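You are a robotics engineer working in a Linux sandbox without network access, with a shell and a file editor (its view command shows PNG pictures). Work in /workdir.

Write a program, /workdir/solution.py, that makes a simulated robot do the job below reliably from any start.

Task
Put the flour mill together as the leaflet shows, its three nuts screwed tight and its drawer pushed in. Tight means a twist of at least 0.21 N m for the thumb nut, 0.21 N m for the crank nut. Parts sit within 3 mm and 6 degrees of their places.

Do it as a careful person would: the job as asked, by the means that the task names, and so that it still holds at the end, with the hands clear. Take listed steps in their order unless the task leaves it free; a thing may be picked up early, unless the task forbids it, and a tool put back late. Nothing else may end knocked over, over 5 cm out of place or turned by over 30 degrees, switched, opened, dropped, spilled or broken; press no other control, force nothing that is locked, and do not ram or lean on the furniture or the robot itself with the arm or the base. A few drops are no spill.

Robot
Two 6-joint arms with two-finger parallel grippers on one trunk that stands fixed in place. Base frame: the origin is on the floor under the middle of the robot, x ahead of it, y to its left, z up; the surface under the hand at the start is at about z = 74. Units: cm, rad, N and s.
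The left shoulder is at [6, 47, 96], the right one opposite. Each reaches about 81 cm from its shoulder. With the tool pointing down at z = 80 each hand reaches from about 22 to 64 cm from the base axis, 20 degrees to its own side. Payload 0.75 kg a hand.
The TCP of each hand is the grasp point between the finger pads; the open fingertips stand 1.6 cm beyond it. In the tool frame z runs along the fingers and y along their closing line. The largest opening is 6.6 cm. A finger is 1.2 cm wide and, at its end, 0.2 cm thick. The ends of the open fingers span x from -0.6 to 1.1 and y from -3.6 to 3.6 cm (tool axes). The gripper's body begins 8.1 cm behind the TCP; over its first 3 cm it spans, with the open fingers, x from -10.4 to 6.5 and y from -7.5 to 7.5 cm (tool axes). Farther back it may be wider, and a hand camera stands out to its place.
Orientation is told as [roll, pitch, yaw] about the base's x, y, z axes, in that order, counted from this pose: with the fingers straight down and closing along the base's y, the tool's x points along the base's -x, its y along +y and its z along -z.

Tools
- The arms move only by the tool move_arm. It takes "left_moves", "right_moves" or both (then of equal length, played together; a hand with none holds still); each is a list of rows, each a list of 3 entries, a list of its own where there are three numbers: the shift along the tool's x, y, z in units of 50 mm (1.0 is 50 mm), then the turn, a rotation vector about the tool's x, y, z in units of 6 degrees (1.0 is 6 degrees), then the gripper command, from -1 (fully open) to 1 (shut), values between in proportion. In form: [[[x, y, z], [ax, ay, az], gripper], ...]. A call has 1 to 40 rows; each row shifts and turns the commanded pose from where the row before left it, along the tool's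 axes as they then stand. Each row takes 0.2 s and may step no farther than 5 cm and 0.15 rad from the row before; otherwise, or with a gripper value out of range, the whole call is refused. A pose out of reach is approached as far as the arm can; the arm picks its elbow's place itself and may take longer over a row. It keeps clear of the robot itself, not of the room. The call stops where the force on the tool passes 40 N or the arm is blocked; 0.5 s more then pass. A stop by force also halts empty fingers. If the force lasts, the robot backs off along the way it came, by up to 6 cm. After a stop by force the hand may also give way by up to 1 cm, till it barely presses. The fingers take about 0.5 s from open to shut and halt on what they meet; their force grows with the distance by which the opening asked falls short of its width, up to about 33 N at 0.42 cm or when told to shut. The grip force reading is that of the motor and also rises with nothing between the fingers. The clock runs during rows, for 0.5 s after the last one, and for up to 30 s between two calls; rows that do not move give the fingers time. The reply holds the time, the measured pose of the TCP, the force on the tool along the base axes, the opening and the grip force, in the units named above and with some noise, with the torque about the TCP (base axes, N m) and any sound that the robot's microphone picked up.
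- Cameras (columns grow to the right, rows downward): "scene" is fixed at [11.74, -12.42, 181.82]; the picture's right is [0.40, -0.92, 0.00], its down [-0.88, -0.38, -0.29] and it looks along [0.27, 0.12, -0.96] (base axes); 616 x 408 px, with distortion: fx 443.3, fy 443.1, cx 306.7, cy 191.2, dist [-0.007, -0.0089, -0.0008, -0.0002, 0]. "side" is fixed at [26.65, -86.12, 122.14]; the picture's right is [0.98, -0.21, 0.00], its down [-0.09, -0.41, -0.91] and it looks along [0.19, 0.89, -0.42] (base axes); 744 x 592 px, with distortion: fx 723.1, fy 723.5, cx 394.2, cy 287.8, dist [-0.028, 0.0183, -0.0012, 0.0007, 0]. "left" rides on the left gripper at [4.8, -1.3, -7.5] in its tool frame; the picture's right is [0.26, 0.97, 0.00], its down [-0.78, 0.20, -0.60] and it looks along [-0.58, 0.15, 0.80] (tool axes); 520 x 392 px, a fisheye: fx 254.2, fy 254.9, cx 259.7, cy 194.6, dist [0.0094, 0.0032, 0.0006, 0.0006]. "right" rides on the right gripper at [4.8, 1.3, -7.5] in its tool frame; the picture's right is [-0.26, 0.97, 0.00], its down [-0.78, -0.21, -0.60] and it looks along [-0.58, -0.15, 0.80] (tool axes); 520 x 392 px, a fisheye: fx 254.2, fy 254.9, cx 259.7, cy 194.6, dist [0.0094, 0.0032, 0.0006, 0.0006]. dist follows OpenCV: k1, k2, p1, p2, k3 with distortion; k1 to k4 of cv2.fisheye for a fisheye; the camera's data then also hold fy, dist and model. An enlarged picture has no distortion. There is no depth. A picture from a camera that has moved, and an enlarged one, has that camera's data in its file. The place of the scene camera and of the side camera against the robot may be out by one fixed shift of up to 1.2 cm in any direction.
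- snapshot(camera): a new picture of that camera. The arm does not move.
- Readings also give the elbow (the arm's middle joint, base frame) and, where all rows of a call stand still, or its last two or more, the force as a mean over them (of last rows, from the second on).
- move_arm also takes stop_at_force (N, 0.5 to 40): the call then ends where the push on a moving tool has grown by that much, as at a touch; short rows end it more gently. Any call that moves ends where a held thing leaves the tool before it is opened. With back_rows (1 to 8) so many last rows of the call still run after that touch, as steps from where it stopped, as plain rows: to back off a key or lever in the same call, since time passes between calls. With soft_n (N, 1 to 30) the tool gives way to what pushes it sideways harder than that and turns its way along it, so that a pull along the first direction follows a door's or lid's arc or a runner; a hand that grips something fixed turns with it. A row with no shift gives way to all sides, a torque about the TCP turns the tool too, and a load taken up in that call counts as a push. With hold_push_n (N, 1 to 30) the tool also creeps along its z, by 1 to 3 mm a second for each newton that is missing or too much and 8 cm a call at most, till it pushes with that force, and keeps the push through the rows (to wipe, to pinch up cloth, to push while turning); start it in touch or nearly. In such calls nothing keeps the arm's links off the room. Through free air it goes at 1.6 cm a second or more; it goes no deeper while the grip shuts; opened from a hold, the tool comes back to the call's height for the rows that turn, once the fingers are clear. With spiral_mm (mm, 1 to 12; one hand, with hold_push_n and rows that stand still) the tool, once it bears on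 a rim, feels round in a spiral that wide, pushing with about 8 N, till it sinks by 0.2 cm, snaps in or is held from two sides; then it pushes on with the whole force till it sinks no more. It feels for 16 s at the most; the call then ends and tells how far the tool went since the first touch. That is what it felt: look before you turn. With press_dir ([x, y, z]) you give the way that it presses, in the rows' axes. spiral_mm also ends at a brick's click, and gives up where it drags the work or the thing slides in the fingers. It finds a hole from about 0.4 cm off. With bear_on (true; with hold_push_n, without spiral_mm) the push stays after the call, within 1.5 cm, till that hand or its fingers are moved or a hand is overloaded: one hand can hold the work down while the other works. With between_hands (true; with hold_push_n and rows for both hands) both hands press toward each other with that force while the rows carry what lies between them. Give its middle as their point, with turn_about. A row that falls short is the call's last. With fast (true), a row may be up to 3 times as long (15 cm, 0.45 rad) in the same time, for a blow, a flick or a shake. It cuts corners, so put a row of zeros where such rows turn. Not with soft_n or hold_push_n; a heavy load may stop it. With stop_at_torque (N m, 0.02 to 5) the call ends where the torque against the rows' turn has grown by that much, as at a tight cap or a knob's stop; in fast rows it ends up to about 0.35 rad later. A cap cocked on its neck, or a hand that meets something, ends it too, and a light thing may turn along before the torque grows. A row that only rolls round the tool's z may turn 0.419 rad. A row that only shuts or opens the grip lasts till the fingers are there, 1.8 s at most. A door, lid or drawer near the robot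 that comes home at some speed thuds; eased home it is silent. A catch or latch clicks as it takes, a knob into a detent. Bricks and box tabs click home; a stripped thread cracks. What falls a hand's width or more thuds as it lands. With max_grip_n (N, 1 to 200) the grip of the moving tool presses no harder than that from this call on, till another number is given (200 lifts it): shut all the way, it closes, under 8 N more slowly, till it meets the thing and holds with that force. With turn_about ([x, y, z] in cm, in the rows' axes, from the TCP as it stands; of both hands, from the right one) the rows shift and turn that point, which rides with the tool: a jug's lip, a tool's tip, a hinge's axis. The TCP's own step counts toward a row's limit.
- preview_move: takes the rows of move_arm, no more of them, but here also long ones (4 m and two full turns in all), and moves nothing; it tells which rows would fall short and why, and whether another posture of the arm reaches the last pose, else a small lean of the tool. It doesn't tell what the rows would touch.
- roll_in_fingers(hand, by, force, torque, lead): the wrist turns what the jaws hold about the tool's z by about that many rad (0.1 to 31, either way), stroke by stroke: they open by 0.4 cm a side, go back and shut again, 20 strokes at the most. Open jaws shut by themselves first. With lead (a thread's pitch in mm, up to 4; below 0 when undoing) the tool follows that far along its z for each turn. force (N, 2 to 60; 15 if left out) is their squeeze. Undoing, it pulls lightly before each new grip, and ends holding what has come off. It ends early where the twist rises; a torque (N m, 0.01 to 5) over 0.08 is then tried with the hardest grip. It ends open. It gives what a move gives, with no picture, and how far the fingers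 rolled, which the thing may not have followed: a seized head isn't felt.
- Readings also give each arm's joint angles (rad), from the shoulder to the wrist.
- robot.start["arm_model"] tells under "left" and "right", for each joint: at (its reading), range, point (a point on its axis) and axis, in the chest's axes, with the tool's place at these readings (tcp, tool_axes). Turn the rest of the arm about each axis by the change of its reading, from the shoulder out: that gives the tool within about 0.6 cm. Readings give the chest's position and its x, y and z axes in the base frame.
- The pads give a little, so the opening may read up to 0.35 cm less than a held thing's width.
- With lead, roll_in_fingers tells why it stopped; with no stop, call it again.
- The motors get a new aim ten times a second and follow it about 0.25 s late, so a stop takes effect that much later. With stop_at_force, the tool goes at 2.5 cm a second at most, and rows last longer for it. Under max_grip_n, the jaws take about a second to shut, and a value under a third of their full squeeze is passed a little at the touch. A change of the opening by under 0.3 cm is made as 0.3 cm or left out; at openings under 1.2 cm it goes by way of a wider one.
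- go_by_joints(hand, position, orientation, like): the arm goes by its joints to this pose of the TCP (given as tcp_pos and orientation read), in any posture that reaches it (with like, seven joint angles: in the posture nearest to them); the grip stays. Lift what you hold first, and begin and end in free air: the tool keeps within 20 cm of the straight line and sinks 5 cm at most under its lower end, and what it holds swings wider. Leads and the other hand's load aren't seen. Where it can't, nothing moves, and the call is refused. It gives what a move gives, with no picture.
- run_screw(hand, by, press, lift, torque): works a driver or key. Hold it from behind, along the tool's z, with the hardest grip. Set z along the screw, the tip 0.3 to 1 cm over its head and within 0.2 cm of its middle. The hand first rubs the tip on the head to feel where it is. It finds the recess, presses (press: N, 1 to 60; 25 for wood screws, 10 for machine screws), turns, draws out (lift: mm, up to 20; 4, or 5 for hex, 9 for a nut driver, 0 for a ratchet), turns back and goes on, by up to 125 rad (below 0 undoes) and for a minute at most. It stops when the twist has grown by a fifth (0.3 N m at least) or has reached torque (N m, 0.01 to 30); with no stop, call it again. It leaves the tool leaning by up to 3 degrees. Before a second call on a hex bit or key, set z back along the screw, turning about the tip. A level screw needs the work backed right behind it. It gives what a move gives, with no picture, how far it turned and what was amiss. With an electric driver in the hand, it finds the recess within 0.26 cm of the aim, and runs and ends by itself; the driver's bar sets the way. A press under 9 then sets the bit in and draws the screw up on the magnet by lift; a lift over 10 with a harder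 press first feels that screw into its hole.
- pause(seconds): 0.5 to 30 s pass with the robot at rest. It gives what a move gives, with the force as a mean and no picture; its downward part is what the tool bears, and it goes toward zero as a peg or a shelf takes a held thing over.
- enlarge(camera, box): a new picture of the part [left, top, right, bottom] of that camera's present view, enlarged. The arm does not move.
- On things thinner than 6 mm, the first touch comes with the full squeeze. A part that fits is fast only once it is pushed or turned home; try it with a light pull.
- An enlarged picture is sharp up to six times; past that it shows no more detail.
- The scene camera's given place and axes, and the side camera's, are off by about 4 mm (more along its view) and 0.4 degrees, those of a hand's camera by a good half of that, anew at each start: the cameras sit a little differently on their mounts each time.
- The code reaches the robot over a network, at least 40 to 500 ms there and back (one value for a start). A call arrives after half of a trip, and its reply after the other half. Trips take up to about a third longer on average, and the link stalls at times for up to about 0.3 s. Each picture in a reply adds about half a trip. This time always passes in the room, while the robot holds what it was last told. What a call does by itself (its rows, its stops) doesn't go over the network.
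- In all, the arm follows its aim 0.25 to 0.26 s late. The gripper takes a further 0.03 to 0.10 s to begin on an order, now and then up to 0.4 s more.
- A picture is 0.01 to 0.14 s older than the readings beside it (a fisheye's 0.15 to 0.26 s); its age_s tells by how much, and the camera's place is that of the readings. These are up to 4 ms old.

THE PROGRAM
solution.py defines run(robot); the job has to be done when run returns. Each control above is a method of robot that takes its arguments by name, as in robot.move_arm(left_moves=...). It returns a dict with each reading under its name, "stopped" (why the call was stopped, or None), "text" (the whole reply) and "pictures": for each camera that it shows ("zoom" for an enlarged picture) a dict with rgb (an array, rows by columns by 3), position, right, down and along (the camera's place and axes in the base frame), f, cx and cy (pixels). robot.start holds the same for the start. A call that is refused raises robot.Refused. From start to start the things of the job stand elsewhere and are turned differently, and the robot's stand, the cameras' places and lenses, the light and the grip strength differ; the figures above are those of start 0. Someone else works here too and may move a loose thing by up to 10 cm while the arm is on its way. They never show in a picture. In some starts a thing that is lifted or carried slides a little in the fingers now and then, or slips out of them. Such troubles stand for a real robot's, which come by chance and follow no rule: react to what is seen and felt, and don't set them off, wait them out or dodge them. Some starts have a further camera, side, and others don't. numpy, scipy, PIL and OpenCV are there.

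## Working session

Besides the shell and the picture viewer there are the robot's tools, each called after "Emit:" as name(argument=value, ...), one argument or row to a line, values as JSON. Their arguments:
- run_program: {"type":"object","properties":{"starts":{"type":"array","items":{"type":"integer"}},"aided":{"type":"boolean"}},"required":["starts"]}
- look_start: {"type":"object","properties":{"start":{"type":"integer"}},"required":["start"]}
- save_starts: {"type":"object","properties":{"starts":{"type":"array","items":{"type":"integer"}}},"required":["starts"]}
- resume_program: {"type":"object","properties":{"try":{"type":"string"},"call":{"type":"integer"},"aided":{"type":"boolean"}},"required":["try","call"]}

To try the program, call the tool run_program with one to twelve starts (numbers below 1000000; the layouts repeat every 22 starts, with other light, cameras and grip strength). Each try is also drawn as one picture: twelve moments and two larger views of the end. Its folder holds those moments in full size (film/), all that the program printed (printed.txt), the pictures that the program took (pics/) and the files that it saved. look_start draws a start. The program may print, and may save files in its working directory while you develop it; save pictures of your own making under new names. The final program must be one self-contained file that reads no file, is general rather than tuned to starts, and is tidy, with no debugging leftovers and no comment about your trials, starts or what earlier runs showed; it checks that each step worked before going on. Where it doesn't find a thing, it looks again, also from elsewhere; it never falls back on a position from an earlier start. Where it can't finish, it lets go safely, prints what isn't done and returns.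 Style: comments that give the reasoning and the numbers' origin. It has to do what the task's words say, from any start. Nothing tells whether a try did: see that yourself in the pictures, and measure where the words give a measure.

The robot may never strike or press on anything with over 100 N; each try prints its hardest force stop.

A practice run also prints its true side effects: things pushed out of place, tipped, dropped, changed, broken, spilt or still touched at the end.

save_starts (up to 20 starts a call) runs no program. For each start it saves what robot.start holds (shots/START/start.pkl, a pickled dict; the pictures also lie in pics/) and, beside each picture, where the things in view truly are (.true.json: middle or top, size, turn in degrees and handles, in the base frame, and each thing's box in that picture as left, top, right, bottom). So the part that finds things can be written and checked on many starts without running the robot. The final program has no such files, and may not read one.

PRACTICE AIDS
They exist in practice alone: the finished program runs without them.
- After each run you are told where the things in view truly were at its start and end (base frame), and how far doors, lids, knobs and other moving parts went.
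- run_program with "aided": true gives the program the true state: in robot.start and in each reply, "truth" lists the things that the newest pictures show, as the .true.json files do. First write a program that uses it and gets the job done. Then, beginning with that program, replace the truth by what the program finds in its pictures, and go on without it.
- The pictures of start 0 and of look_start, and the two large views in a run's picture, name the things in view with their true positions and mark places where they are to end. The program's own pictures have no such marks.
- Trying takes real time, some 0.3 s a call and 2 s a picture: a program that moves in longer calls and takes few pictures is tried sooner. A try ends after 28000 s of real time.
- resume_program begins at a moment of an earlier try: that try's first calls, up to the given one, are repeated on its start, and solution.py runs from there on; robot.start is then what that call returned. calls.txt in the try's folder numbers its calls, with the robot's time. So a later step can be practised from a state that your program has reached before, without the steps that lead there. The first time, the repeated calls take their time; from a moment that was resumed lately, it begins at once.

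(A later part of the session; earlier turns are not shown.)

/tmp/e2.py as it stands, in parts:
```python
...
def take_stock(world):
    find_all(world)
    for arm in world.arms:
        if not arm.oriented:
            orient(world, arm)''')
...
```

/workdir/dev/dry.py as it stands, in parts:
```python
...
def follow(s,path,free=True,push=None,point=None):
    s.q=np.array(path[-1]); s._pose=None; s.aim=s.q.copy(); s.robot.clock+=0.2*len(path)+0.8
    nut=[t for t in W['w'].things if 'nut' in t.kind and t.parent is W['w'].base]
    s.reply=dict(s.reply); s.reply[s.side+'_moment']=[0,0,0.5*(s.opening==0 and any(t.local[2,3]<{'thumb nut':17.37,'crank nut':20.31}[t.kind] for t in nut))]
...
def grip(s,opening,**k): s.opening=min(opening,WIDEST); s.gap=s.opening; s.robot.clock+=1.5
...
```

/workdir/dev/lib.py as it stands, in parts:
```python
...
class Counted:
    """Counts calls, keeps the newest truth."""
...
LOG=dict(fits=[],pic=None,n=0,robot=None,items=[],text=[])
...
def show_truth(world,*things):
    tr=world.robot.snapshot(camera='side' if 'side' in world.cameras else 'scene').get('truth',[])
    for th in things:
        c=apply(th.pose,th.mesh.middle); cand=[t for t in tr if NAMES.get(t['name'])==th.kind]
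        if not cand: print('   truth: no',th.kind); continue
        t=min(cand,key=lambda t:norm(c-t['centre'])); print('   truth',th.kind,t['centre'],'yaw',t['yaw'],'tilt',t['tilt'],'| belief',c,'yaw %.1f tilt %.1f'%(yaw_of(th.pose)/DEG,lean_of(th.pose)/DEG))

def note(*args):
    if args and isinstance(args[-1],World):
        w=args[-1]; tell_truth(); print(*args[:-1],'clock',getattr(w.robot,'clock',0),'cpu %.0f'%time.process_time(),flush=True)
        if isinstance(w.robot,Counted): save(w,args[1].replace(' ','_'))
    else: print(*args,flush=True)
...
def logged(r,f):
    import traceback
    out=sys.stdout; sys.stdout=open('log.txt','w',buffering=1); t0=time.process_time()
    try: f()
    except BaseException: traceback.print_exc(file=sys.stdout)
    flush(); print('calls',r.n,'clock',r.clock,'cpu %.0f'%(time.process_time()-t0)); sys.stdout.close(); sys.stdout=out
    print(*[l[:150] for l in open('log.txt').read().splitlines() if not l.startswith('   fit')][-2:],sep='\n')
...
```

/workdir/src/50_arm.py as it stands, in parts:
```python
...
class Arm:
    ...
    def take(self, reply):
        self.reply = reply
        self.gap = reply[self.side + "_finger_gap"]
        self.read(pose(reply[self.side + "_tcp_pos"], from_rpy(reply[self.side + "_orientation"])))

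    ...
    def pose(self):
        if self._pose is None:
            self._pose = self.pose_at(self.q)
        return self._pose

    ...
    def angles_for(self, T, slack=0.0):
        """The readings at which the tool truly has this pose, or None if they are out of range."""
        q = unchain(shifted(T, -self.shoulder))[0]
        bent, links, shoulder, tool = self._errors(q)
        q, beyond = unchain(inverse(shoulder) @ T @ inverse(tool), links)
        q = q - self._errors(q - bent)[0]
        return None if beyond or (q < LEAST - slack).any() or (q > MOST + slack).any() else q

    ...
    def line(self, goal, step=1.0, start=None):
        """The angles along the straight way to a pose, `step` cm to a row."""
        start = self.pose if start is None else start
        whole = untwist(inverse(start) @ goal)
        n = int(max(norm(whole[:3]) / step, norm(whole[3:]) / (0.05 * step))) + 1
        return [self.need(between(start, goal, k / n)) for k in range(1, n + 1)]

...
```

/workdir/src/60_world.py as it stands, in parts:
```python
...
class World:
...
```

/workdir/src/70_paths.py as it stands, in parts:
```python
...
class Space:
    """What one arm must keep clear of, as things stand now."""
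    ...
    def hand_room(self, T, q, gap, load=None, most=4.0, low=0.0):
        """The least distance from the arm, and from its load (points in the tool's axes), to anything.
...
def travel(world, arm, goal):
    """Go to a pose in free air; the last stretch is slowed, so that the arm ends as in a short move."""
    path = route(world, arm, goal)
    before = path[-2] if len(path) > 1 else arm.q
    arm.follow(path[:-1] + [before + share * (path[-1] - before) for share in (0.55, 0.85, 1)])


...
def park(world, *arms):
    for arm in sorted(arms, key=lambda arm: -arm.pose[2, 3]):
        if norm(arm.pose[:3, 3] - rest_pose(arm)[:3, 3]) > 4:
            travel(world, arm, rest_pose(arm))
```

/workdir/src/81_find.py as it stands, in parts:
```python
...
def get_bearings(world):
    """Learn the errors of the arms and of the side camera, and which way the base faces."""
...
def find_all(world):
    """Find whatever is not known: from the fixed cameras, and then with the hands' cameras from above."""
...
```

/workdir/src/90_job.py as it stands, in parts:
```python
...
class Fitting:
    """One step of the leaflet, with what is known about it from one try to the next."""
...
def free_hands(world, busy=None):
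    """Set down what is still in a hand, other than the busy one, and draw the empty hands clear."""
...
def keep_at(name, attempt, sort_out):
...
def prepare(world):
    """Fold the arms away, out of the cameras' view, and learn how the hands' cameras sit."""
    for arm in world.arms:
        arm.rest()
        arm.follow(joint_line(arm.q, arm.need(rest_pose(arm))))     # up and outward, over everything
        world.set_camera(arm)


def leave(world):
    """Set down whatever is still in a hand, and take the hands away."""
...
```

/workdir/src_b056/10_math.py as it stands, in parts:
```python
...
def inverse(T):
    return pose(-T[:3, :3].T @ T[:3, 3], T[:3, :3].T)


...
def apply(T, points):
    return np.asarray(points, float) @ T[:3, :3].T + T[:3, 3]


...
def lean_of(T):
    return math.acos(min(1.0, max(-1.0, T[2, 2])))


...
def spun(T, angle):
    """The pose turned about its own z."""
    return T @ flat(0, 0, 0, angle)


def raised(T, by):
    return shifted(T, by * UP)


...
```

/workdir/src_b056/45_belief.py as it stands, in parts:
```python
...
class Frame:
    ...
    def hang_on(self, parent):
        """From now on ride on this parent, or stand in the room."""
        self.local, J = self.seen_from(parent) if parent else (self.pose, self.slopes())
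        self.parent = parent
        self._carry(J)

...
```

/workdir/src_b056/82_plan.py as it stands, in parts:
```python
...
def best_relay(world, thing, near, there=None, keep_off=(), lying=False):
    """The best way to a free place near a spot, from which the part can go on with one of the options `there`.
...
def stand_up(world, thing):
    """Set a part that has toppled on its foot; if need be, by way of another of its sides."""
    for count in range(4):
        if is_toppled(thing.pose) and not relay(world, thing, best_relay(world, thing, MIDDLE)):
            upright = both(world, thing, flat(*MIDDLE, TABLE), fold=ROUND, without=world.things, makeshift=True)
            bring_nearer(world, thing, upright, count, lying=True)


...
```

```bash
cd /workdir && cat src/81_find.py src/82_plan.py; cat dev/drytop.py; cat dev/sol_whole.py dev/sol_part.py
```

```text
# ---------------------------------------------------------------------------
# Finding things: their outlines and colours are slid over a picture, and the
# best guesses are checked in enlargements
# ---------------------------------------------------------------------------

KIT = ["base", "board", "leaflet", "housing", "drawer", "crank", "hopper", "bridge", "burr", "crank nut",
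       "spindle", "spacer", "spacer", "bushing", "bushing", "thumb nut", "thumb nut"]
# The board's pegs, holes and battens, as the places of the parts' feet in its axes.
BOARD_TOP = 2.0
SLOTS = {"bushing": [(-3, 0, BOARD_TOP), (-9, 0, BOARD_TOP)], "spacer": [(-3, 7.5, BOARD_TOP), (-9, 7.5, BOARD_TOP)],
         "burr": [(4.5, -0.5, BOARD_TOP)], "crank nut": [(9, -7, BOARD_TOP)], "spindle": [(7, 7, 0.4)],
         "bridge": [(-3, -7.5, 2.7)]}
# Colours against the table's, as logarithms: brightness, red over green, green over blue; and their spread.
BARE = (0, 0, 0), (0.3, 0.1, 0.12)
BLACK = (-0.9, -0.05, -0.08), (0.4, 0.15, 0.2)
STEEL = (-0.3, 0.05, 0.05), (0.6, 0.25, 0.3)      # it mirrors what is around it
WOOD = (-0.15, 0.2, 0.33), (0.35, 0.12, 0.17)
BRASS = (-0.1, 0.12, 0.8), (0.6, 0.17, 0.35)
# A second colour is that of a knob.
COLOURS = {"base": [BLACK], "housing": [BLACK], "bridge": [BLACK], "crank nut": [BLACK], "board": [WOOD],
           "burr": [STEEL], "spindle": [STEEL], "spacer": [STEEL], "thumb nut": [BRASS],
           "drawer": [((-0.55, 0.28, 0.35), (0.5, 0.17, 0.2)), BRASS], "crank": [((-0.6, 0.8, 0), (0.6, 0.35, 0.2)), WOOD],
           "hopper": [((-0.8, 1.1, 0.1), (0.7, 0.45, 0.3))], "bushing": [((0.35, -0.02, 0), (0.3, 0.12, 0.17))],
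           "leaflet": [((0.4, -0.03, -0.05), (0.3, 0.12, 0.2))]}
AREA = (24, 78), (-70, 56)      # x and y: what the arms can reach of the table, and the leaflet behind it
GUESSED = sigmas((0.5, 0.5, 0.6), (0.5, 0.5, 4))


def spots(xs, ys, spacing):
    xs, ys = (np.linspace(low, high, math.ceil((high - low) / spacing) + 1) for low, high in (xs, ys))
    return np.array(block(xs, ys, (TABLE,)))


def colours_at(picture, points):
    """The colours at those of the points in the room that are in the picture."""
    seen = apply(inverse(picture.camera.pose), points)
    pixels = picture.project(seen)
    x, y = np.round(pixels[picture.holds(pixels) & (seen[:, 2] > 0)]).astype(int).T
    return picture.rgb[y, x].astype(np.float32)


def table_colour(picture):
    """Most of the area near the robot is bare table, whatever the light."""
    return np.median(colours_at(picture, spots((34, 56), (-45, 20), 1.0)), 0)


def likeness(rgb, white, colour):
    red, green, blue = np.moveaxis(np.log((rgb + 6.0) / (white + 6.0)), -1, 0)
    off = (np.stack([(red + green + blue) / 3, red - green, green - blue], -1) - colour[0]) / colour[1]
    return np.exp(-0.5 * np.square(off).sum(-1)).astype(np.float32)


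def coats(thing, seen, most):
    """For each of its colours, points on the thing's visible faces; `seen` is its pose in the camera's axes."""
    cloud = thing.cloud
    on_knob = {"crank": cloud[:, 2] > 2.2, "drawer": cloud[:, 1] < -4.8}.get(thing.kind, np.zeros(len(cloud), bool))
    groups = [points[::len(points) // most + 1] for points in (cloud[~on_knob], cloud[on_knob]) if len(points)]
    triangles = apply(seen, thing.mesh.triangles)
    return [points[~hidden(apply(seen, points), triangles, 0.25)] for points in groups]


def blend(body, knob=None):
    """A thing is only as likely as both of its colours are."""
    return body if knob is None else body ** 0.7 * (knob + 0.02) ** 0.3


def ring_around(pixels, pad, count=30):
    corners = pixels[ConvexHull(pixels, qhull_options="QJ").vertices]
    sides = np.roll(corners, -1, 0) - corners
    length = np.linalg.norm(sides, axis=1)
    marks = (np.arange(count) + 0.5) * length.sum() / count
    k = np.searchsorted(np.cumsum(length), marks)
    along = unit(sides[k])
    return corners[k] + (marks - (np.cumsum(length) - length)[k])[:, None] * along + pad * along[:, ::-1] * (1, -1)


class Search:
    """Looking for things in what one camera sees from where it is now."""

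    def __init__(self, world, name):
        self.world, self.name = world, name
        self.whole = world.shoot(name)
        self.white = table_colour(self.whole)

    def ground(self, place):
        """The height of what is under a place: the table or the board."""
        on_board = any(board.known and (np.abs(apply(inverse(board.pose), place)[:2]) < (12.5, 11)).all()
                       for board in self.world.all("board"))
        return TABLE + BOARD_TOP * on_board

    def is_taken(self, thing, T):
        """Whether a known thing fills this place."""
        points = apply(T, thing.cloud[::3])
        for other in self.world.things:
            if other.known and other.kind != "board" and norm(other.pose[:3, 3] - T[:3, 3]) < 30:
                apart = cKDTree(apply(other.pose, other.cloud)).query(points, distance_upper_bound=1)[0]
                if np.mean(apart < 0.5) > 0.25:
                    return True
        return False

    def slid(self, picture, colours, thing, T, reach):
        """The best score within `reach` cm of a pose, and the pose that has it."""
        eye = picture.camera.pose
        seen, shrink = inverse(eye) @ T, picture.width // colours[0].shape[1]
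        middle = apply(seen, thing.mesh.middle)
        scale = picture.f / norm(middle)
        points, directions = outline(picture, thing.mesh, seen, None, max(2.0, 0.12 * scale * thing.mesh.radius), 100)
        if len(points) < 12:
            return 0.0, T
        edges, steps = slide_scores(picture, *in_picture(picture, seen, points, directions), reach * scale, shrink)

        def share(layer, pixels):
            return slide([layer] * len(pixels), pixels, reach * scale, shrink)[0] if len(pixels) else 0.3
        inside = blend(*[share(layer, picture.project(apply(seen, points)))
                         for layer, points in zip(colours, coats(thing, seen, 70))])
        outside = share(colours[0], ring_around(picture.project(apply(seen, points)), 0.4 * scale + 2 * shrink))
        scores = (edges + 0.05) * (inside + 0.05) * (1 - 0.7 * outside)
        row, column = np.unravel_index(scores.argmax(), scores.shape)
        ray = eye[:3, :3] @ picture.ray(picture.project(middle) + steps[[column, row]])
        before = apply(eye, middle)
        return float(scores.max()), shifted(T, eye[:3, 3] + ray * (before[2] - eye[2, 3]) / min(ray[2], -0.05) - before)

    def colour_layers(self, picture, thing):
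        """Where the picture has the thing's colours, other than on known things.

        It is shrunk so that a pixel is a twentieth of the thing's radius.
        """
        scale = picture.f / (picture.camera.pose[2, 3] - TABLE)
        shrink = int(np.clip(scale * thing.mesh.radius / 20, 1, 4))
        size = picture.width // shrink, picture.height // shrink
        small, free = cv2.resize(picture.rgb, size, interpolation=cv2.INTER_AREA), np.ones(size[::-1], np.uint8)
        for other in self.world.things:
            if other.known and other.kind != "board":
                corners = apply(other.seen_from(picture.camera)[0], other.mesh.triangles)
                for triangle in picture.project(corners[corners[:, :, 2].min(1) > 2]) / shrink:
                    cv2.fillConvexPoly(free, np.round(np.clip(triangle, -9999, 9999)).astype(np.int32), 0)
        return [free * likeness(small, self.white, colour) for colour in COLOURS[thing.kind]]

    def in_slots(self, thing):
        colours = self.colour_layers(self.whole, thing)
        return [self.slid(self.whole, colours, thing, spun(board.pose, turn) @ pose(slot), 0.4)
                for board in self.world.all("board") if board.known
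                for slot in SLOTS.get(thing.kind, ()) for turn in turns(2)]

    def anywhere(self, picture, thing, area=AREA):
        """Guesses from tiles so small that the thing looks alike all over each."""
        colours, mesh, eye = self.colour_layers(picture, thing), thing.mesh, picture.camera.pose
        tile = (eye[2, 3] - TABLE) / 10 + mesh.radius / 4
        poses = attitudes(thing, max(0.6 / mesh.radius, 0.07), toppled=thing.fell)
        if thing.kind == "leaflet":      # it faces the robot
            poses = [T for T in poses if abs(yaw_of(T) + math.pi / 2) < 20 * DEG]
        guesses = []
        for spot in spots(*area, tile):
            spot[2] = self.ground(spot)
            around = spot + mesh.middle * UP + spots((-tile, tile), (-tile, tile), 0.4) * (1, 1, 0)
            if likeness(colours_at(picture, around), self.white, COLOURS[thing.kind][0]).sum() < 2 * mesh.radius:
                continue
            for T in poses:
                score, T = self.slid(picture, colours, thing, shifted(T, spot), 0.7 * tile)
                middle = apply(T, mesh.middle)
                rise = self.ground(middle) - spot[2]
                guesses.append((score, shifted(T, rise * (eye[:3, 3] - middle) / (eye[2, 3] - middle[2]))))
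        return [guess for guess in guesses if self.may_be_at(thing, guess[1][:3, 3])]

    def may_be_at(self, thing, place):
        """The leaflet stands behind the base, and a board to the right of the base belongs to another kit."""
        world, base = self.world, self.world.base
        if world.table is not None:      # a part may have been moved by 10 cm, but not over the front edge
            return world.on_table(place[None, :2], 14) and place[0] > world.table.min_bound[0] - 6
        ahead, to_left, _ = place - base.pose[:3, 3]
        return {"leaflet": base.known and ahead > 8, "board": base.known and to_left > 0}.get(thing.kind, True)

    def check(self, thing, guesses, most=5):
        """Enlarge the best guesses; True if the thing is at one of them."""
        world, found, tried = self.world, [], []
        doubt = GUESSED + sigmas(0, (4, 4, 0)) * thing.fell
        for score, T in sorted(guesses, key=lambda guess: -guess[0])[:300]:
            if len(tried) == most or found and (found[0][0] > 0.9 + 0.2 * thing.fell or score < 0.6 * tried[0][0]):
                break
            if any(is_alike(thing, T, other) for _, other in tried) or self.is_taken(thing, T):
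                continue
            tried.append((score, T))
            thing.reset(None, T, doubt)
            picture = world.close_up(self.name, thing, border=1.5)
            match = picture and fit(picture, thing.mesh, thing.seen_from(picture.camera)[0], thing.wander(doubt),
                                    world.screens(picture.camera, thing))
            if match:
                there = T @ twist(match.twist)
                faces = zip(coats(thing, inverse(picture.camera.pose) @ there, 600), COLOURS[thing.kind])
                colour = blend(*[np.append(likeness(colours_at(picture, apply(there, points)), self.white, colour), 0.3).mean()
                                 for points, colour in faces])
                note('    guess', thing.kind, T[:3, 3], round(yaw_of(T) / DEG), round(lean_of(T) / DEG), 'score %.3f merit %.2f colour %.2f n %d' % (score, merit(match), colour, match.count))
                worth = merit(match) + 0.4 * colour      # under 0.4 where there is no such thing
                worth -= 0.25 * any(is_alike(thing, there, other) for other in thing.not_at) + 0.04 * is_toppled(T)
                if worth > 0.47 and merit(match) > 0.3 and colour > 0.15:
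                    found = sorted(found + [(worth, T, picture, match)], key=lambda hit: -hit[0])
        if found:
            _, T, picture, match = found[0]
            # The guess came from the same camera, so only the height is known beforehand.
            height = 0.01 if T[2, 3] < TABLE + 0.1 else 0.05
            thing.reset(None, T, sigmas(0, (0, 0, 1 if KINDS[thing.kind].fold == ROUND else 20)))
            thing.loosen(sigmas((10, 10, height), 0.1) + sigmas(0.1, (3, 3, 15 * is_toppled(T))) * thing.fell)
            world.accept(picture, thing, match)
            thing.known = True
        return thing.known

    def run(self):
        """First in the whole picture, then in enlargements of one stretch of the table after another."""
        world = self.world
        for thing in world.missing():
            if not self.check(thing, self.in_slots(thing), 1):
                self.check(thing, self.anywhere(self.whole, thing), 5 + 5 * thing.fell)
        if world.missing() and not self.whole.camera.arm:
            pictures = [world.shoot(self.name, spots((x - 13, x + 13), (y - 13, y + 13), 6.5))
                        for x, y, _ in spots((34, 54), (-58, 44), 21)]
            for thing in world.missing():
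                self.check(thing, [guess for picture in pictures if picture for guess in self.anywhere(picture, thing)])


def is_alike(thing, A, B):
    """Whether two poses are one guess."""
    turn = max(abs(wrap(yaw_of(inverse(A) @ B), 2 * math.pi / KINDS[thing.kind].fold)), lean_of(inverse(A) @ B))
    return norm(apply(A, thing.mesh.middle) - apply(B, thing.mesh.middle)) < 1.5 and turn < 15 * DEG


def lookout(arm, target):
    """A pose well above everything, from which the hand's camera looks toward a place on the table."""
    way = (target - arm.shoulder) * (1, 1, 0)
    place = arm.shoulder + unit(way) * np.clip(norm(way) - 16, 25, 50)
    return pose((*place[:2], 101), tool_axes(math.atan2(way[1], way[0]), 8 * DEG))


def look_closer(world, thing):
    """From afar a small part that has fallen looks much the same either way up; a hand's camera tells."""
    place, views = apply(thing.pose, thing.mesh.middle), []
    for arm in world.arms:
        space = Space(world, arm, (world.other(arm),))
        for heading, tilt in itertools.product(turns(12), (35, 20)):
            T = backed(pose(place, tool_axes(heading, tilt * DEG)), 7 + thing.mesh.radius)
            views.append((ease(space, [T], WIDEST), tilt / 100, arm, T))
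    views, before = [view for view in views if view[0] is not None], thing.pose
    if views:
        _, _, arm, T = max(views, key=lambda view: view[0] + view[1])
        park(world, world.other(arm))
        arm.grip(WIDEST)
        travel(world, arm, T)
        thing.known = False
        survey(world, arm)
        search, area = Search(world, arm.side), [(v - 1, v + 1) for v in place[:2]]
        guesses = search.anywhere(world.close_up(arm.side, thing, border=2.5), thing, area)
        if search.check(thing, [(max([0] + [score for score, _ in guesses]), before)] + guesses, 12):
            note('  closer', thing.kind, thing.pose[:3, 3], round(yaw_of(thing.pose) / DEG), round(lean_of(thing.pose) / DEG))
            return
    thing.known = False
    thing.not_at.append(before)
    raise Trouble(f"the {thing.kind} is not seen where it seemed to be")


def faces_front(world, picture):
    """From above the base's ends look alike; but its back is all wood, and its front has wood at the sides only.

    Returns up to 1 where the near end looks as it should, down to -1 where it does not, and 0 in doubt.
< truncated lines 263-320 >
...ness(colours_at(picture, spots((30, 66), (y, y), 0.5) + BOARD_TOP * UP), white, WOOD) > 0.15).sum() > 16
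            for y in rows]
    note('  front', front, 'fence', round(rows[0], 1), first_run(rows, wood, None))
    fence_off(world, points, front, first_run(rows, wood, rows[0] - 4))


def fence_off(world, kit, front, edge):
    """What stands on the other board is up to 11 cm high, and begins 3 cm behind its edge."""
    world.table = ConvexHull(np.concatenate([kit, [(front + 3.5, -25), (front + 3.5, 20)]]))
    xs = np.arange(26, 70.0)
    world.fence = np.array(block(xs, edge - np.arange(3.0), TABLE + np.arange(3.0))
                           + block(xs, edge - np.array([2.5, 4, 6, 9]), TABLE + np.arange(12.0)))


def find_on_mill(world, thing):
    """A part that has been put on has most likely only turned, or moved with the mill."""
    local = thing.local
    for name in ("side", "scene"):
        if name in world.cameras:
            picture = world.close_up(name, world.base, border=CRANK_ARM)
            world.see(picture, world.base, PUSHED)
            for turn in sorted(map(wrap, turns(18 if thing.kind == "crank" else 1)), key=abs):
                thing.reset(world.base, spun(local, turn), sigmas(0.1, (1, 1, 10)))
                thing.known = bool(world.see(picture, thing, SLID[1:]))
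                if thing.known:
                    return
    thing.hang_on(None)
    thing.fell = True


def find_all(world):
    """Find whatever is not known: from the fixed cameras, and then with the hands' cameras from above."""
    if not world.things:
        world.base = [world.add(kind, KINDS[kind].mesh()) for kind in KIT][0]
    if not world.missing():
        return
    facing = yaw_of(world.base.pose)
    park(world, *world.arms)
    for thing in world.things:     # one thing that has been moved may not be the only one
        if thing.known and thing.parent is None and world.look("scene", thing, PUSHED[:1]) is False:
            thing.known = False
        elif not thing.known and thing.parent is world.base:
            find_on_mill(world, thing)
    sought = world.missing()
    for name in ("scene", "side"):
        if world.missing() and name in world.cameras:
            Search(world, name).run()
    toppled = [thing for thing in world.missing() if thing in world.loose() and not thing.fell]
    for thing in toppled:     # something may have knocked it over
        thing.fell = world.table is not None
    if any(thing.fell for thing in toppled):
        Search(world, "scene").run()
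    for y in (0, -25, 25, -50, 45):
        arm = world.arms[y < 0]
        if world.missing():
            park(world, world.other(arm))
            travel(world, arm, lookout(arm, np.array((44.0, y, TABLE))))
            survey(world, arm, 48)
            Search(world, arm.side).run()
    for thing in world.missing():
        if thing.kind not in ("board", "leaflet"):     # the job can be done without these
            raise Trouble(f"the {thing.kind} is nowhere to be seen")
        world.things.remove(thing)
    if world.table is None:
        mark_out(world)
    elif abs(wrap(yaw_of(world.base.pose) - facing)) > math.pi / 2:
        world.base.relabel(math.pi)
    for thing in sought:
        if thing.fell and (thing.mesh.radius < 3 or is_toppled(thing.pose)):
            look_closer(world, thing)


def take_stock(world):
    find_all(world)
    for arm in world.arms:
        if not arm.oriented:
            orient(world, arm)
# ---------------------------------------------------------------------------
# Which arm, and which hold
# ---------------------------------------------------------------------------

Plan = collections.namedtuple("Plan", "ease arm hold here there")   # here, there: the part's turns
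MIDDLE = (36, 0)     # both arms reach this spot with room to turn the hand


def best_plan(here, there):
    """From each arm's options at two places, the best way from the one to the other, or None."""
    plans = [Plan(here[arm][hold][0] + there[arm][hold][0], arm, hold, here[arm][hold][1], there[arm][hold][1])
             for arm in here for hold in here[arm] if hold in there[arm]]
    return max(plans, key=lambda plan: plan.ease, default=None)


def spaces(world, *without):
    """Each arm's space once the other arm is parked."""
    return {arm: Space(world, arm, (world.other(arm), *without)) for arm in world.arms}


def both(world, thing, T, clear=LIFT, fold=None, without=(), makeshift=False):
    return {arm: options(space, thing, T, holds_of(thing.kind, makeshift), clear, fold)
            for arm, space in spaces(world, thing, *without).items()}


def ways_to_take(world, thing, without=()):
    """The options where the part is now; makeshift ones only if it has toppled, or if the mill bars all others."""
    if not is_toppled(thing.pose):
        here = both(world, thing, thing.pose, without=without)
        if any(here.values()) or any(both(world, thing, thing.pose, without=world.loose()).values()):
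            return here
    return both(world, thing, thing.pose, without=without, makeshift=True)


def take(world, thing, plan, lift=LIFT):
    park(world, world.other(plan.arm))
    thing.relabel(plan.here)
    note('  take', thing.kind, plan.arm.side, plan.hold, round(plan.ease, 2), round(plan.here / DEG), round(plan.there / DEG))
    pick(world, plan.arm, thing, plan.hold, lift)


def free_places(world, thing, near, keep_off=(), lying=False):
    """Poses on the bare table with room for the fingers, the nearest to a spot first."""
    others = [apply(t.pose, t.cloud) for t in world.things if t.known and t is not thing] + list(keep_off)
    taken = cKDTree(np.concatenate([*others, world.fence])[:, :2])
    poses = attitudes(thing, (45 if lying else 22.5) * DEG, not lying, lying)
    for spot in sorted(itertools.product(np.arange(28, 58, 3.0), np.arange(-51, 43, 3.0)),
                       key=lambda spot: math.dist(spot, near[:2])):
        for T in (shifted(T, (*spot, TABLE)) for T in poses):
            points = apply(T, thing.cloud[::4])[:, :2]
            if world.on_table(points) and taken.query(points, distance_upper_bound=3)[0].min() > 2.0:
                yield T


def put_down(world, arm, place):
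    """Set the held part on the table, feeling for it."""
    thing, way = arm.held, Way(world, arm, inverse(world.base.pose) @ place, pose(R=place[:3, :3].T), 0.5)
    travel(world, arm, way.hand_at(2.0))
    survey(world, arm)
    world.look(arm.side, thing, slips(arm))
    way.go(0.7)
    way.sink(-0.6, 0.3, 0.0)
    thing.fell = is_toppled(place) or lean_of(inverse(place) @ thing.pose) > 5 * DEG
    let_go(world, arm, None)
    turn = rot((0, 0, yaw_of(thing.pose @ inverse(place))))
    thing.reset(None, pose((*thing.pose[:2, 3], place[2, 3]), turn @ place[:3, :3]), np.zeros(6))
    thing.loosen(PUSHED[0])
    confirm(world, arm, thing)


def best_relay(world, thing, near, there=None, keep_off=(), lying=False):
    """The best way to a free place near a spot, from which the part can go on with one of the options `there`.

    Returns (the ease of the worse half, the first half's plan, the place), or None.
    """
    here, room, found = ways_to_take(world, thing), spaces(world, thing), []

    def plan_via(place, end):
        return {arm: options(room[arm], thing, place, end[arm], LIFT) for arm in world.arms}

    places = free_places(world, thing, near, keep_off, lying) if any(here.values()) else ()
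    for place in itertools.islice(places, 48 if lying else None):     # there is no end of ways to lie
        second = best_plan(plan_via(place, there), there) if there else Plan(0.0, *[None] * 4)
        first = second and best_plan(here, plan_via(place, here))
        if first:
            found.append((first.ease + second.ease, min(first.ease, second.ease), first, place))
            if len(found) >= (8 if lying or max(choice[1] for choice in found) > -2 else 30):
                break
    return max(found, key=lambda choice: choice[0])[1:] if found else None


def relay(world, thing, found):
    """Carry out what best_relay has found; False if that is nothing."""
    if found:
        _, plan, place = found
        note('  aside', thing.kind, place[:2, 3], round(yaw_of(place) / DEG), round(lean_of(place) / DEG))
        take(world, thing, plan)
        put_down(world, plan.arm, spun(place, plan.there))
    return bool(found)


def disc(x, y, radius):
    return np.concatenate([at_height(circle(r, x, y), TABLE) for r in np.arange(1, radius, 2)])


def neighbours(world, thing, points, within=np.inf):
    """The other loose parts, by their distance from some points."""
    tree = cKDTree(points)
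    apart = {t: tree.query(apply(t.pose, t.cloud))[0].min() for t in world.loose() if t is not thing}
    return [t for t in sorted(apart, key=apart.get) if apart[t] < within]


def set_aside(world, thing, keep_off=(), depth=2):
    """Move a part, if possible not into the middle; or else a neighbour that hems it in. False if neither can be done."""
    near = thing.pose[:3, 3]
    return (relay(world, thing, best_relay(world, thing, near, keep_off=[*keep_off, disc(*MIDDLE, 10)])
                  or best_relay(world, thing, near, keep_off=keep_off))
            or make_room(world, thing, keep_off, depth))


def make_room(world, thing, keep_off=(), depth=2):
    """Where its neighbours keep the hands from a part, move the nearest of them. False if that cannot help."""
    def count(*without):
        return sum(map(len, ways_to_take(world, thing, without).values()))

    near, now = neighbours(world, thing, apply(thing.pose, thing.cloud))[:3], count()
    keep_off = [disc(*apply(thing.pose, thing.mesh.middle)[:2], 12), *keep_off]
    return any(count(*others) > now and set_aside(world, others[0], keep_off, depth - 1)
               for others in ([[t] for t in near] + [near[:2], near] if depth else ()))


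def clear_middle(world, thing):
    """Make room in which the part can go from hand to hand. False if there is nothing to move."""
    return any(set_aside(world, other, [disc(*MIDDLE, 14)]) for other in neighbours(world, thing, [(*MIDDLE, TABLE)], 12))


def bring_nearer(world, thing, there, count, lying=False):
    """One move toward a place from which the part can go on; `count` such moves have gone before."""
    def anywhere_else():     # it may take two relays
        return relay(world, thing, best_relay(world, thing, MIDDLE, None, [apply(thing.pose, thing.cloud)], lying))

    in_reach = any(ways_to_take(world, thing).values())
    if not (in_reach and (relay(world, thing, best_relay(world, thing, MIDDLE, there, lying=lying))
                          or count % 3 and clear_middle(world, thing) or anywhere_else() or clear_middle(world, thing))
            or make_room(world, thing)):
        raise Trouble(f"no hand can get at the {thing.kind}")


def stand_up(world, thing):
    """Set a part that has toppled on its foot; if need be, by way of another of its sides."""
    for count in range(4):
        if is_toppled(thing.pose) and not relay(world, thing, best_relay(world, thing, MIDDLE)):
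            upright = both(world, thing, flat(*MIDDLE, TABLE), fold=ROUND, without=world.things, makeshift=True)
            bring_nearer(world, thing, upright, count, lying=True)


def fetch(world, thing, goal, clear, fold=None, failed=()):
    """Pick the part up in a hold that also suits its goal, and return that plan.

    A part that lies the wrong way, or by the wrong arm, is first set down elsewhere.
    The holds of the plans that have `failed` are taken only if there are no others.
    """
    if thing.kind != "spindle":     # which is too slender to stand on the table
        stand_up(world, thing)
    lying = is_toppled(thing.pose)
    there = both(world, thing, goal, clear, fold, makeshift=lying)
    if not any(there.values()):
        raise Trouble(f"no hand can reach the {thing.kind}'s place")
    for plan in failed:
        if sum(map(len, there.values())) > 1:
            there[plan.arm].pop(plan.hold, None)
    for count in range(9):
        plan = best_plan(ways_to_take(world, thing), there)
        if not plan:
            bring_nearer(world, thing, there, count, lying)
            continue
        easier = plan.ease < -2.7 and count < 2 and best_relay(world, thing, MIDDLE, there, lying=lying)
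        if not (easier and easier[0] >= plan.ease + 1 and relay(world, thing, easier)):
            take(world, thing, plan)
            return plan
    raise Trouble(f"no hand can take the {thing.kind} to its place")


def lay_by(world, arm):
    """Set the held part down at the nearest place that the hand can get to as it holds it."""
    thing, space = arm.held, Space(world, arm)
    for lying in (False, True):
        for place, turn in itertools.product(free_places(world, thing, MIDDLE, lying=lying), turns(KINDS[thing.kind].fold)):
            hand = spun(place, turn) @ inverse(thing.local)
            if (ease(space, [hand, backed(hand, 3.0), raised(hand, 2.0)], min(arm.gap + 1.6, WIDEST)) or -9) > -1.5:
                return put_down(world, arm, spun(place, turn))
    raise Trouble(f"there is no place to set the {thing.kind} down")
"""Dry test of toppled parts: drytop.py SEED [step...]"""
import sys; sys.path.insert(0,'/workdir/dev')
from dry import *
import dry as D
seed=int(sys.argv[1]); rng=np.random.default_rng(seed)
log=[]
def note(*a):
    k=a[0].strip().split()[0]
    if k=='take': log.append('%s %s %s %.1f'%(a[1],a[2][0],a[3],a[4]))
    if k=='aside': log.append('->%s %s lean %s:'%(a[1],a[2].round(0),a[4]))
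lib.note=note
for step in STEPS:
    name=step.name.replace(' ','_')
    if sys.argv[2:] and name not in sys.argv[2:] or step.name in ('upper bushing','second spacer','second thumb nut'): continue
    for rest in toppled_poses(step.kind):
        w=get(seed,name); f=Fitting(w,step); ths=[t for t in w.all(step.kind) if t.parent is None]; th=ths[0]
        o=cKDTree(np.concatenate([apply(u.pose,u.cloud)[:,:2] for u in w.things if u is not th]))
        while True:
            T=flat(rng.uniform(30,52),rng.uniform(-25,25),TABLE,rng.uniform(0,6.28))@rest; p=apply(T,th.cloud)[:,:2]
            if o.query(p)[0].min()>1.5 and w.on_table(p): break
        th.reset(None,T,PUSHED[0]); th.fell=True; f.thing=th; del log[:]; t0=time.process_time()
        try: f.put_on(); r='OK  '
        except Trouble as e: r='FAIL %s'%e
        print(r,step.kind,'lean',round(lean_of(T)/DEG),T[:2,3].round(0),'%.0fs'%(time.process_time()-t0),'|',*log,flush=True)
import sys; sys.path.insert(0,'/workdir/dev')
import lib
run=lib.whole
import sys; sys.path.insert(0,'/workdir/dev')
import lib
from lib import *
def secure(self):
    world, thing, kind = self.world, self.thing, self.step.kind
    if kind == "drawer": push_drawer(world, thing, self.seat)
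    if kind not in ("spindle", "crank"): world.absorb(thing)
Fitting.secure=secure
lib.turn_crank=lambda *a:None
run=lib.whole
```

```bash
cd /workdir && for d in runs/056_*; do echo $d $(stat -c %y $d/pics/$(ls -tr $d/pics | head -1) | cut -c12-19) $(stat -c %y $d/log.txt | cut -c12-19) $(tail -1 $d/log.txt); done; df -h /workdir /tmp | cat; cat dev/build.py; sed -n 262,322p src/81_find.py
```

```text
runs/056_start110 00:00:00 20:33:24 calls 1228 clock 1950.4 cpu 173
runs/056_start111 00:00:00 20:32:04 calls 1213 clock 1864.2 cpu 229
runs/056_start113 00:00:00 20:26:12 calls 1097 clock 1789.1 cpu 181
runs/056_start116 00:00:00 20:38:04 calls 1246 clock 2252.0 cpu 171
runs/056_start118 00:00:00 20:27:20 calls 1150 clock 1794.9 cpu 179
runs/056_start119 00:00:00 20:34:38 calls 1253 clock 1971.8 cpu 212
runs/056_start122 00:00:00 19:40:55 calls 827 clock 1219.0 cpu 410
runs/056_start123 00:00:00 20:32:24 calls 1174 clock 1949.2 cpu 190
runs/056_start124 00:00:00 19:43:50 calls 731 clock 1117.6 cpu 135
runs/056_start125 00:00:00 20:52:03 calls 1633 clock 2360.4 cpu 304
runs/056_start128 00:00:00 20:37:56 calls 1236 clock 2161.7 cpu 170
runs/056_start129 00:00:00 21:06:26 calls 1662 clock 2590.6 cpu 375
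Filesystem      Size  Used Avail Use% Mounted on
/dev/vda        252G   19G   63G  23% /
/dev/vda        252G   19G   63G  23% /
"""src/*.py -> one file, without the note(...) lines."""
import ast, glob, sys
text = "\n\n\n".join(open(f).read().strip("\n") for f in sorted(glob.glob('/workdir/src/*.py'))) + "\n"
lines = text.split("\n")
drop = set()
for node in ast.walk(ast.parse(text)):
    if isinstance(node, ast.Expr) and isinstance(node.value, ast.Call) and getattr(node.value.func, 'id', '') == 'note':
        drop |= set(range(node.lineno - 1, node.end_lineno))
text = "\n".join(l for k, l in enumerate(lines) if k not in drop)
compile(text, 'solution.py', 'exec')
assert 'note(' not in text
out = sys.argv[1] if len(sys.argv) > 1 else '/workdir/solution.py'
open(out, 'w').write(text)
print(out, len(text.split("\n")), 'lines')
    Returns up to 1 where the near end looks as it should, down to -1 where it does not, and 0 in doubt.
    """
    base = world.base
    seen = base.seen_from(picture.camera)[0]
    side = math.copysign(1, inverse(seen)[1, 3])
    screens = np.concatenate([world.screens(picture.camera, base), apply(seen, base.mesh.triangles)])

    def redness(xs):
        points = np.array(block(xs, (5.3 * side,), (1.7, 2.0, 2.3, 2.6, 2.9)))
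        red, _, blue = colours_at(picture, apply(base.pose, points[~hidden(apply(seen, points), screens)])).T
        return np.median((red - blue) / (red + blue + 20)) if len(red) > 8 else np.nan
    middle, sides = redness((-1.2, -0.6, 0, 0.6, 1.2)), redness((-6, -5, -4, 4, 5, 6))
    note('    redness', side, middle, sides)
    return float(side * np.clip(3 * (middle / sides - 0.6), -1, 1)) if sides > 0.12 and np.isfinite(middle) else 0.0


def orient(world, arm):
    """Let a hand see the base from afar, which takes out most of its arm's error before it goes near anything."""
    park(world, *world.arms)
    arm.forget()
    if not arm.held:
        arm.grip(WIDEST)
    travel(world, arm, lookout(arm, world.base.pose[:3, 3]))
    picture, seen = survey(world, arm, 48)
    if not seen.get(world.base):
        confirm(world, arm, world.base)
    arm.oriented = True
    return picture


def get_bearings(world):
    """Learn the errors of the arms and of the side camera, and which way the base faces."""
    base = world.base
    park(world, *world.arms)
    if "side" in world.cameras:     # this camera's error, too, has to be known before it can find anything
        for thing in [base, *world.all("board")]:
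            world.look("side", thing)
    votes = [faces_front(world, world.close_up("scene", base)), 0.3 * base.pose[0, 1]]   # in doubt it faces the robot
    votes += [faces_front(world, orient(world, arm)) for arm in world.arms]
    if sum(votes) < 0:
        base.relabel(math.pi)


def first_run(marks, flags, default):
    """The first mark from which on three flags are set."""
    return next((mark for k, mark in enumerate(marks) if sum(flags[k:k + 3]) == 3), default)


def mark_out(world):
    """Find the table's front edge, and the other kit to the right of ours, which also stands on a wooden board."""
    points = np.concatenate([apply(thing.pose, thing.cloud) for thing in world.things if thing.kind != "leaflet"])[:, :2]
    park(world, *world.arms)
    picture, rows = world.shoot("scene"), np.arange(22, 45, 0.5)
    white = table_colour(picture)
    bare = [(likeness(colours_at(picture, spots((x, x), (-25, 20), 0.5)), white, BARE) > 0.3).sum() > 50 for x in rows]
    front = first_run(rows, bare, 45)
    picture, rows = survey(world, world.arms[1], 48)[0], points[:, 1].min() - np.arange(0.5, 25, 0.5)
    white = table_colour(picture)
    wood = [(likeness(colours_at(picture, spots((30, 66), (y, y), 0.5) + BOARD_TOP * UP), white, WOOD) > 0.15).sum() > 16
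            for y in rows]
    note('  front', front, 'fence', round(rows[0], 1), first_run(rows, wood, None))
```

```bash
cd /workdir && cat > dev/sol_top.py <<'E'
"""Development: lays parts down askew from 3 cm up, and then runs the recovery."""
import sys; sys.path.insert(0,'/workdir/dev')
import lib
from lib import *
PLAN={0:['thumb nut','spacer'],1:['bushing','burr'],2:['crank nut','hopper'],3:['spindle','bridge']}
def body(r):
    k=int(os.getcwd().split('start')[-1])%4
    world=World(r)
    def all_clear():
        free_hands(world); take_stock(world)
    prepare(world)
    keep_at("kit", lambda: (find_all(world), get_bearings(world)), all_clear)
    for kind in PLAN[k]:
        note('#####',kind,world)
        if kind=='spindle':
            f=Fitting(world,STEPS[0]); keep_at('bushing',f.attempt,f.sort_out)
        def drop():
            thing=world.all(kind)[0]
            first=best_relay(world,thing,MIDDLE)
            _,plan,place=first; arm=plan.arm
            take(world,thing,plan)
            T=spun(place,plan.there)
            for ax in ((1,0,0),(0,1,0),(-1,0,0),(0,-1,0)):
                hand=raised(pose(T[:3,3],rot(np.array(ax)*0.9)@T[:3,:3]),3.0+0.6*thing.mesh.radius*(kind in('hopper','bridge')))@inverse(thing.local)
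                if arm.angles_for(hand) is not None and Space(world,arm).hand_room(hand,arm.angles_for(hand),WIDEST,apply(thing.local,thing.cloud))>1: break
            else: hand=raised(T,3.0)@inverse(thing.local)
            travel(world,arm,hand)
            arm.grip(WIDEST); arm.follow(arm.line(raised(arm.pose,4.0)))
            thing.hang_on(None); thing.known,thing.fell,arm.held=False,True,None
            return thing
        try:
            thing=drop()
            print('DROPPED',kind)
            if kind=='spindle':
                f=Fitting(world,STEPS[1]); keep_at('spindle',f.attempt,f.sort_out)
            else:
                lib.TRIES=4
                def again():
                    take_stock(world); show_truth(world,thing); stand_up(world,thing)
                keep_at(kind,again,lambda:free_hands(world))
            park(world,*world.arms); show_truth(world,thing); print('RECOVERED',kind,'lean',lean_of(thing.pose)/DEG)
        except Trouble as e:
            print('FAILED',kind,e); break
    leave(world)
def run(robot):
    r=Counted(robot); LOG['robot']=r; r.seen=list(robot.start.get('truth',[]))
    logged(r,lambda:body(r))
E
cp dev/sol_top.py solution.py; rm -rf src_b057; cp -r src src_b057
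```

```text
(no output)
```

Emit:
run_program(
  starts=[132,133,134,135],
  aided=true,
)

```text
start 132: the program ran to its end; ended at 305 s after 268 calls; force stops 0; side effects: none; picture: runs/057_start132/film.png
truly, at the start (base frame, cm): flour mill base middle [46.5, -2.0, 83.5], turned -92.0 degrees; flour drawer middle [38.0, -36.5, 76.2], turned 87.0 degrees; bushing middle [46.3, 39.1, 76.9], turned -93.0 degrees; bushing middle [46.0, 33.1, 76.9], turned -93.0 degrees; spindle middle [52.5, 22.8, 82.1], turned -93.0 degrees; cone burr middle [45.1, 25.7, 77.6], turned -93.0 degrees; burr housing middle [29.4, -10.7, 76.3], turned -30.0 degrees; hopper middle [39.7, -24.7, 76.6], turned -153.0 degrees; spacer middle [53.8, 38.8, 80.4], turned -93.0 degrees; spacer middle [53.5, 32.8, 80.4], turned -93.0 degrees; bridge bar middle [38.5, 33.5, 77.2], turned -93.0 degrees; crank middle [48.8, -26.3, 76.9], turned 87.0 degrees; thumb nut middle [34.8, 11.6, 74.7], turned 65.0 degrees; thumb nut middle [30.4, 1.7, 74.7], turned -32.0 degrees; crank nut middle [38.4, 21.5, 77.3], turned 87.0 degrees; mill parts board middle [45.9, 30.1, 76.0], turned -93.0 degrees
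truly, at the end (base frame, cm): flour mill base middle [46.5, -2.0, 83.5], turned -92.0 degrees; flour drawer middle [38.0, -36.5, 76.2], turned 87.0 degrees; bushing middle [46.3, 39.1, 76.9], turned -93.0 degrees; bushing middle [46.0, 33.1, 76.9], turned -93.0 degrees; spindle middle [52.5, 22.8, 82.1], turned -93.0 degrees; cone burr middle [45.1, 25.7, 77.6], turned -93.0 degrees; burr housing middle [29.4, -10.7, 76.3], turned -30.0 degrees; hopper middle [39.7, -24.7, 76.6], turned -153.0 degrees; spacer middle [53.8, 38.8, 80.4], turned -93.0 degrees; spacer middle [35.9, -7.3, 74.8], turned 3.0 degrees; bridge bar middle [38.5, 33.5, 77.2], turned -93.0 degrees; crank middle [48.8, -26.3, 76.9], turned 87.0 degrees; thumb nut middle [36.1, 5.6, 74.7], turned 51.0 degrees; thumb nut middle [30.4, 1.7, 74.7], turned -32.0 degrees; crank nut middle [38.4, 21.5, 77.3], turned 87.0 degrees; pusher middle [36.1, -63.8, 79.6], turned -90.0 degrees
  return _methods._mean(a, axis=axis, dtype=dtype,
  ret = um.true_divide(
      route 2.0 True False 19 
calls 268 clock 304.5 cpu 78

start 133: the program ran to its end; ended at 197 s after 201 calls; force stops 0; side effects: none; picture: runs/057_start133/film.png
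truly, at the start (base frame, cm): flour mill base middle [47.1, 3.9, 83.5], turned -89.0 degrees; flour drawer middle [44.0, -38.8, 76.2], turned -135.0 degrees; bushing middle [42.9, 41.7, 76.9], turned -100.0 degrees; bushing middle [41.8, 35.8, 76.9], turned -100.0 degrees; spindle middle [47.0, 24.8, 82.1], turned -100.0 degrees; cone burr middle [40.0, 28.5, 77.6], turned -100.0 degrees; burr housing middle [31.1, -22.8, 76.3], turned -43.0 degrees; hopper middle [31.6, -8.6, 76.6], turned 73.0 degrees; spacer middle [50.2, 40.4, 80.4], turned -100.0 degrees; spacer middle [49.2, 34.5, 80.4], turned -100.0 degrees; bridge bar middle [34.4, 37.2, 77.2], turned -100.0 degrees; crank middle [44.9, -22.5, 76.9], turned 71.0 degrees; thumb nut middle [50.8, -11.6, 74.7], turned 104.0 degrees; thumb nut middle [31.7, 4.8, 74.7], turned 103.0 degrees; crank nut middle [32.8, 25.2, 77.3], turned 80.0 degrees; mill parts board middle [41.3, 32.9, 76.0], turned -100.0 degrees
truly, at the end (base frame, cm): flour mill base middle [47.1, 3.9, 83.5], turned -89.0 degrees; flour drawer middle [44.0, -38.8, 76.2], turned -135.0 degrees; bushing middle [42.9, 41.7, 76.9], turned -100.0 degrees; bushing middle [27.9, 0.2, 75.0], turned 89.0 degrees; spindle middle [47.0, 24.8, 82.1], turned -100.0 degrees; cone burr middle [40.0, 28.5, 77.6], turned -100.0 degrees; burr housing middle [31.1, -22.8, 76.3], turned -43.0 degrees; hopper middle [31.6, -8.6, 76.6], turned 73.0 degrees; spacer middle [50.2, 40.4, 80.4], turned -100.0 degrees; spacer middle [49.2, 34.5, 80.4], turned -100.0 degrees; bridge bar middle [34.4, 37.2, 77.2], turned -100.0 degrees; crank middle [44.9, -22.5, 76.9], turned 71.0 degrees; thumb nut middle [50.8, -11.6, 74.7], turned 104.0 degrees; thumb nut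 middle [31.7, 4.8, 74.7], turned 103.0 degrees; crank nut middle [32.8, 25.2, 77.3], turned 80.0 degrees; pusher middle [36.1, -58.8, 79.6], turned -90.0 degrees
      route 2.0 True False 22 
calls 201 clock 197.0 cpu 44

start 134: the program ran to its end; ended at 264 s after 181 calls; force stops 0; side effects: none; picture: runs/057_start134/film.png
truly, at the start (base frame, cm): flour mill base middle [45.9, -8.0, 83.5], turned -90.0 degrees; flour drawer middle [32.9, -53.2, 76.2], turned -14.0 degrees; bushing middle [53.5, 30.0, 76.9], turned -92.0 degrees; bushing middle [53.3, 24.0, 76.9], turned -92.0 degrees; spindle middle [59.9, 13.7, 82.1], turned -92.0 degrees; cone burr middle [52.5, 16.5, 77.6], turned -92.0 degrees; burr housing middle [45.3, -50.8, 76.3], turned -67.0 degrees; hopper middle [41.8, -33.0, 76.6], turned 43.0 degrees; spacer middle [61.0, 29.7, 80.4], turned -92.0 degrees; spacer middle [60.8, 23.7, 80.4], turned -92.0 degrees; bridge bar middle [45.8, 24.3, 77.2], turned -92.0 degrees; crank middle [32.0, -14.7, 76.9], turned -1.0 degrees; thumb nut middle [33.9, -8.2, 74.7], turned -130.0 degrees; thumb nut middle [60.8, 3.4, 74.7], turned -34.0 degrees; crank nut middle [45.8, 12.3, 77.3], turned 88.0 degrees; flour mill leaflet middle [64.9, -27.0, 87.3], turned -90.0 degrees
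truly, at the end (base frame, cm): flour mill base middle [45.9, -8.0, 83.5], turned -90.0 degrees; flour drawer middle [32.9, -53.2, 76.2], turned -14.0 degrees; bushing middle [53.5, 30.0, 76.9], turned -92.0 degrees; bushing middle [53.3, 24.0, 76.9], turned -92.0 degrees; spindle middle [59.9, 13.7, 82.1], turned -92.0 degrees; cone burr middle [52.5, 16.5, 77.6], turned -92.0 degrees; burr housing middle [45.3, -50.8, 76.3], turned -67.0 degrees; hopper middle [38.1, -24.2, 76.6], turned 151.0 degrees; spacer middle [61.0, 29.7, 80.4], turned -92.0 degrees; spacer middle [60.8, 23.7, 80.4], turned -92.0 degrees; bridge bar middle [45.8, 24.3, 77.2], turned -92.0 degrees; crank middle [32.0, -14.7, 76.9], turned -1.0 degrees; thumb nut middle [33.9, -8.2, 74.7], turned -130.0 degrees; thumb nut middle [60.8, 3.4, 74.7], turned -34.0 degrees; crank nut middle [37.0, 3.2, 75.3], turned 81.0 degrees; pusher middle [36.1, -68.8, 79.6], turned -90.0 degrees
RECOVERED hopper lean 0.0021667098143027864
calls 181 clock 263.1 cpu 55

start 135: the program ran to its end; ended at 364 s after 341 calls; force stops 0; side effects: none; picture: runs/057_start135/film.png
truly, at the start (base frame, cm): flour mill base middle [46.1, 8.0, 83.5], turned -90.0 degrees; flour drawer middle [33.8, -29.2, 76.2], turned 43.0 degrees; bushing middle [45.1, 49.3, 76.9], turned -89.0 degrees; bushing middle [45.2, 43.3, 76.9], turned -89.0 degrees; spindle middle [52.5, 33.5, 82.1], turned -89.0 degrees; cone burr middle [44.9, 35.8, 77.6], turned -89.0 degrees; burr housing middle [30.2, -12.7, 76.3], turned 111.0 degrees; hopper middle [44.6, -12.4, 76.6], turned -64.0 degrees; spacer middle [52.6, 49.5, 80.4], turned -89.0 degrees; spacer middle [52.7, 43.5, 80.4], turned -89.0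 degrees; bridge bar middle [37.7, 43.2, 77.2], turned -89.0 degrees; crank middle [49.1, -27.1, 76.9], turned 113.0 degrees; thumb nut middle [27.8, 7.3, 74.7], turned -85.0 degrees; thumb nut middle [34.7, 1.7, 74.7], turned 141.0 degrees; crank nut middle [38.5, 31.2, 77.3], turned 91.0 degrees; mill parts board middle [45.3, 40.3, 76.0], turned -89.0 degrees
truly, at the end (base frame, cm): flour mill base middle [46.1, 8.0, 83.5], turned -90.0 degrees; flour drawer middle [33.8, -29.2, 76.2], turned 43.0 degrees; bushing middle [46.1, 8.0, 80.7], turned -1.0 degrees; bushing middle [45.2, 43.3, 76.9], turned -89.0 degrees; spindle middle [37.3, 5.9, 74.7], turned 161.0 degrees; cone burr middle [44.9, 35.8, 77.6], turned -89.0 degrees; burr housing middle [30.2, -12.7, 76.3], turned 111.0 degrees; hopper middle [44.6, -12.4, 76.6], turned -64.0 degrees; spacer middle [52.6, 49.5, 80.4], turned -89.0 degrees; spacer middle [52.7, 43.5, 80.4], turned -89.0 degrees; bridge bar middle [37.7, 43.2, 77.2], turned -89.0 degrees; crank middle [49.1, -27.1, 76.9], turned 113.0 degrees; thumb nut middle [27.8, 7.3, 74.7], turned -85.0 degrees; thumb nut middle [34.6, 1.7, 74.7], turned 142.0 degrees; crank nut middle [38.5, 31.2, 77.3], turned 91.0 degrees; pusher middle [36.1, -53.8, 79.6], turned -90.0 degrees
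      route 2.0 True False 19 
calls 341 clock 363.9 cpu 129
```

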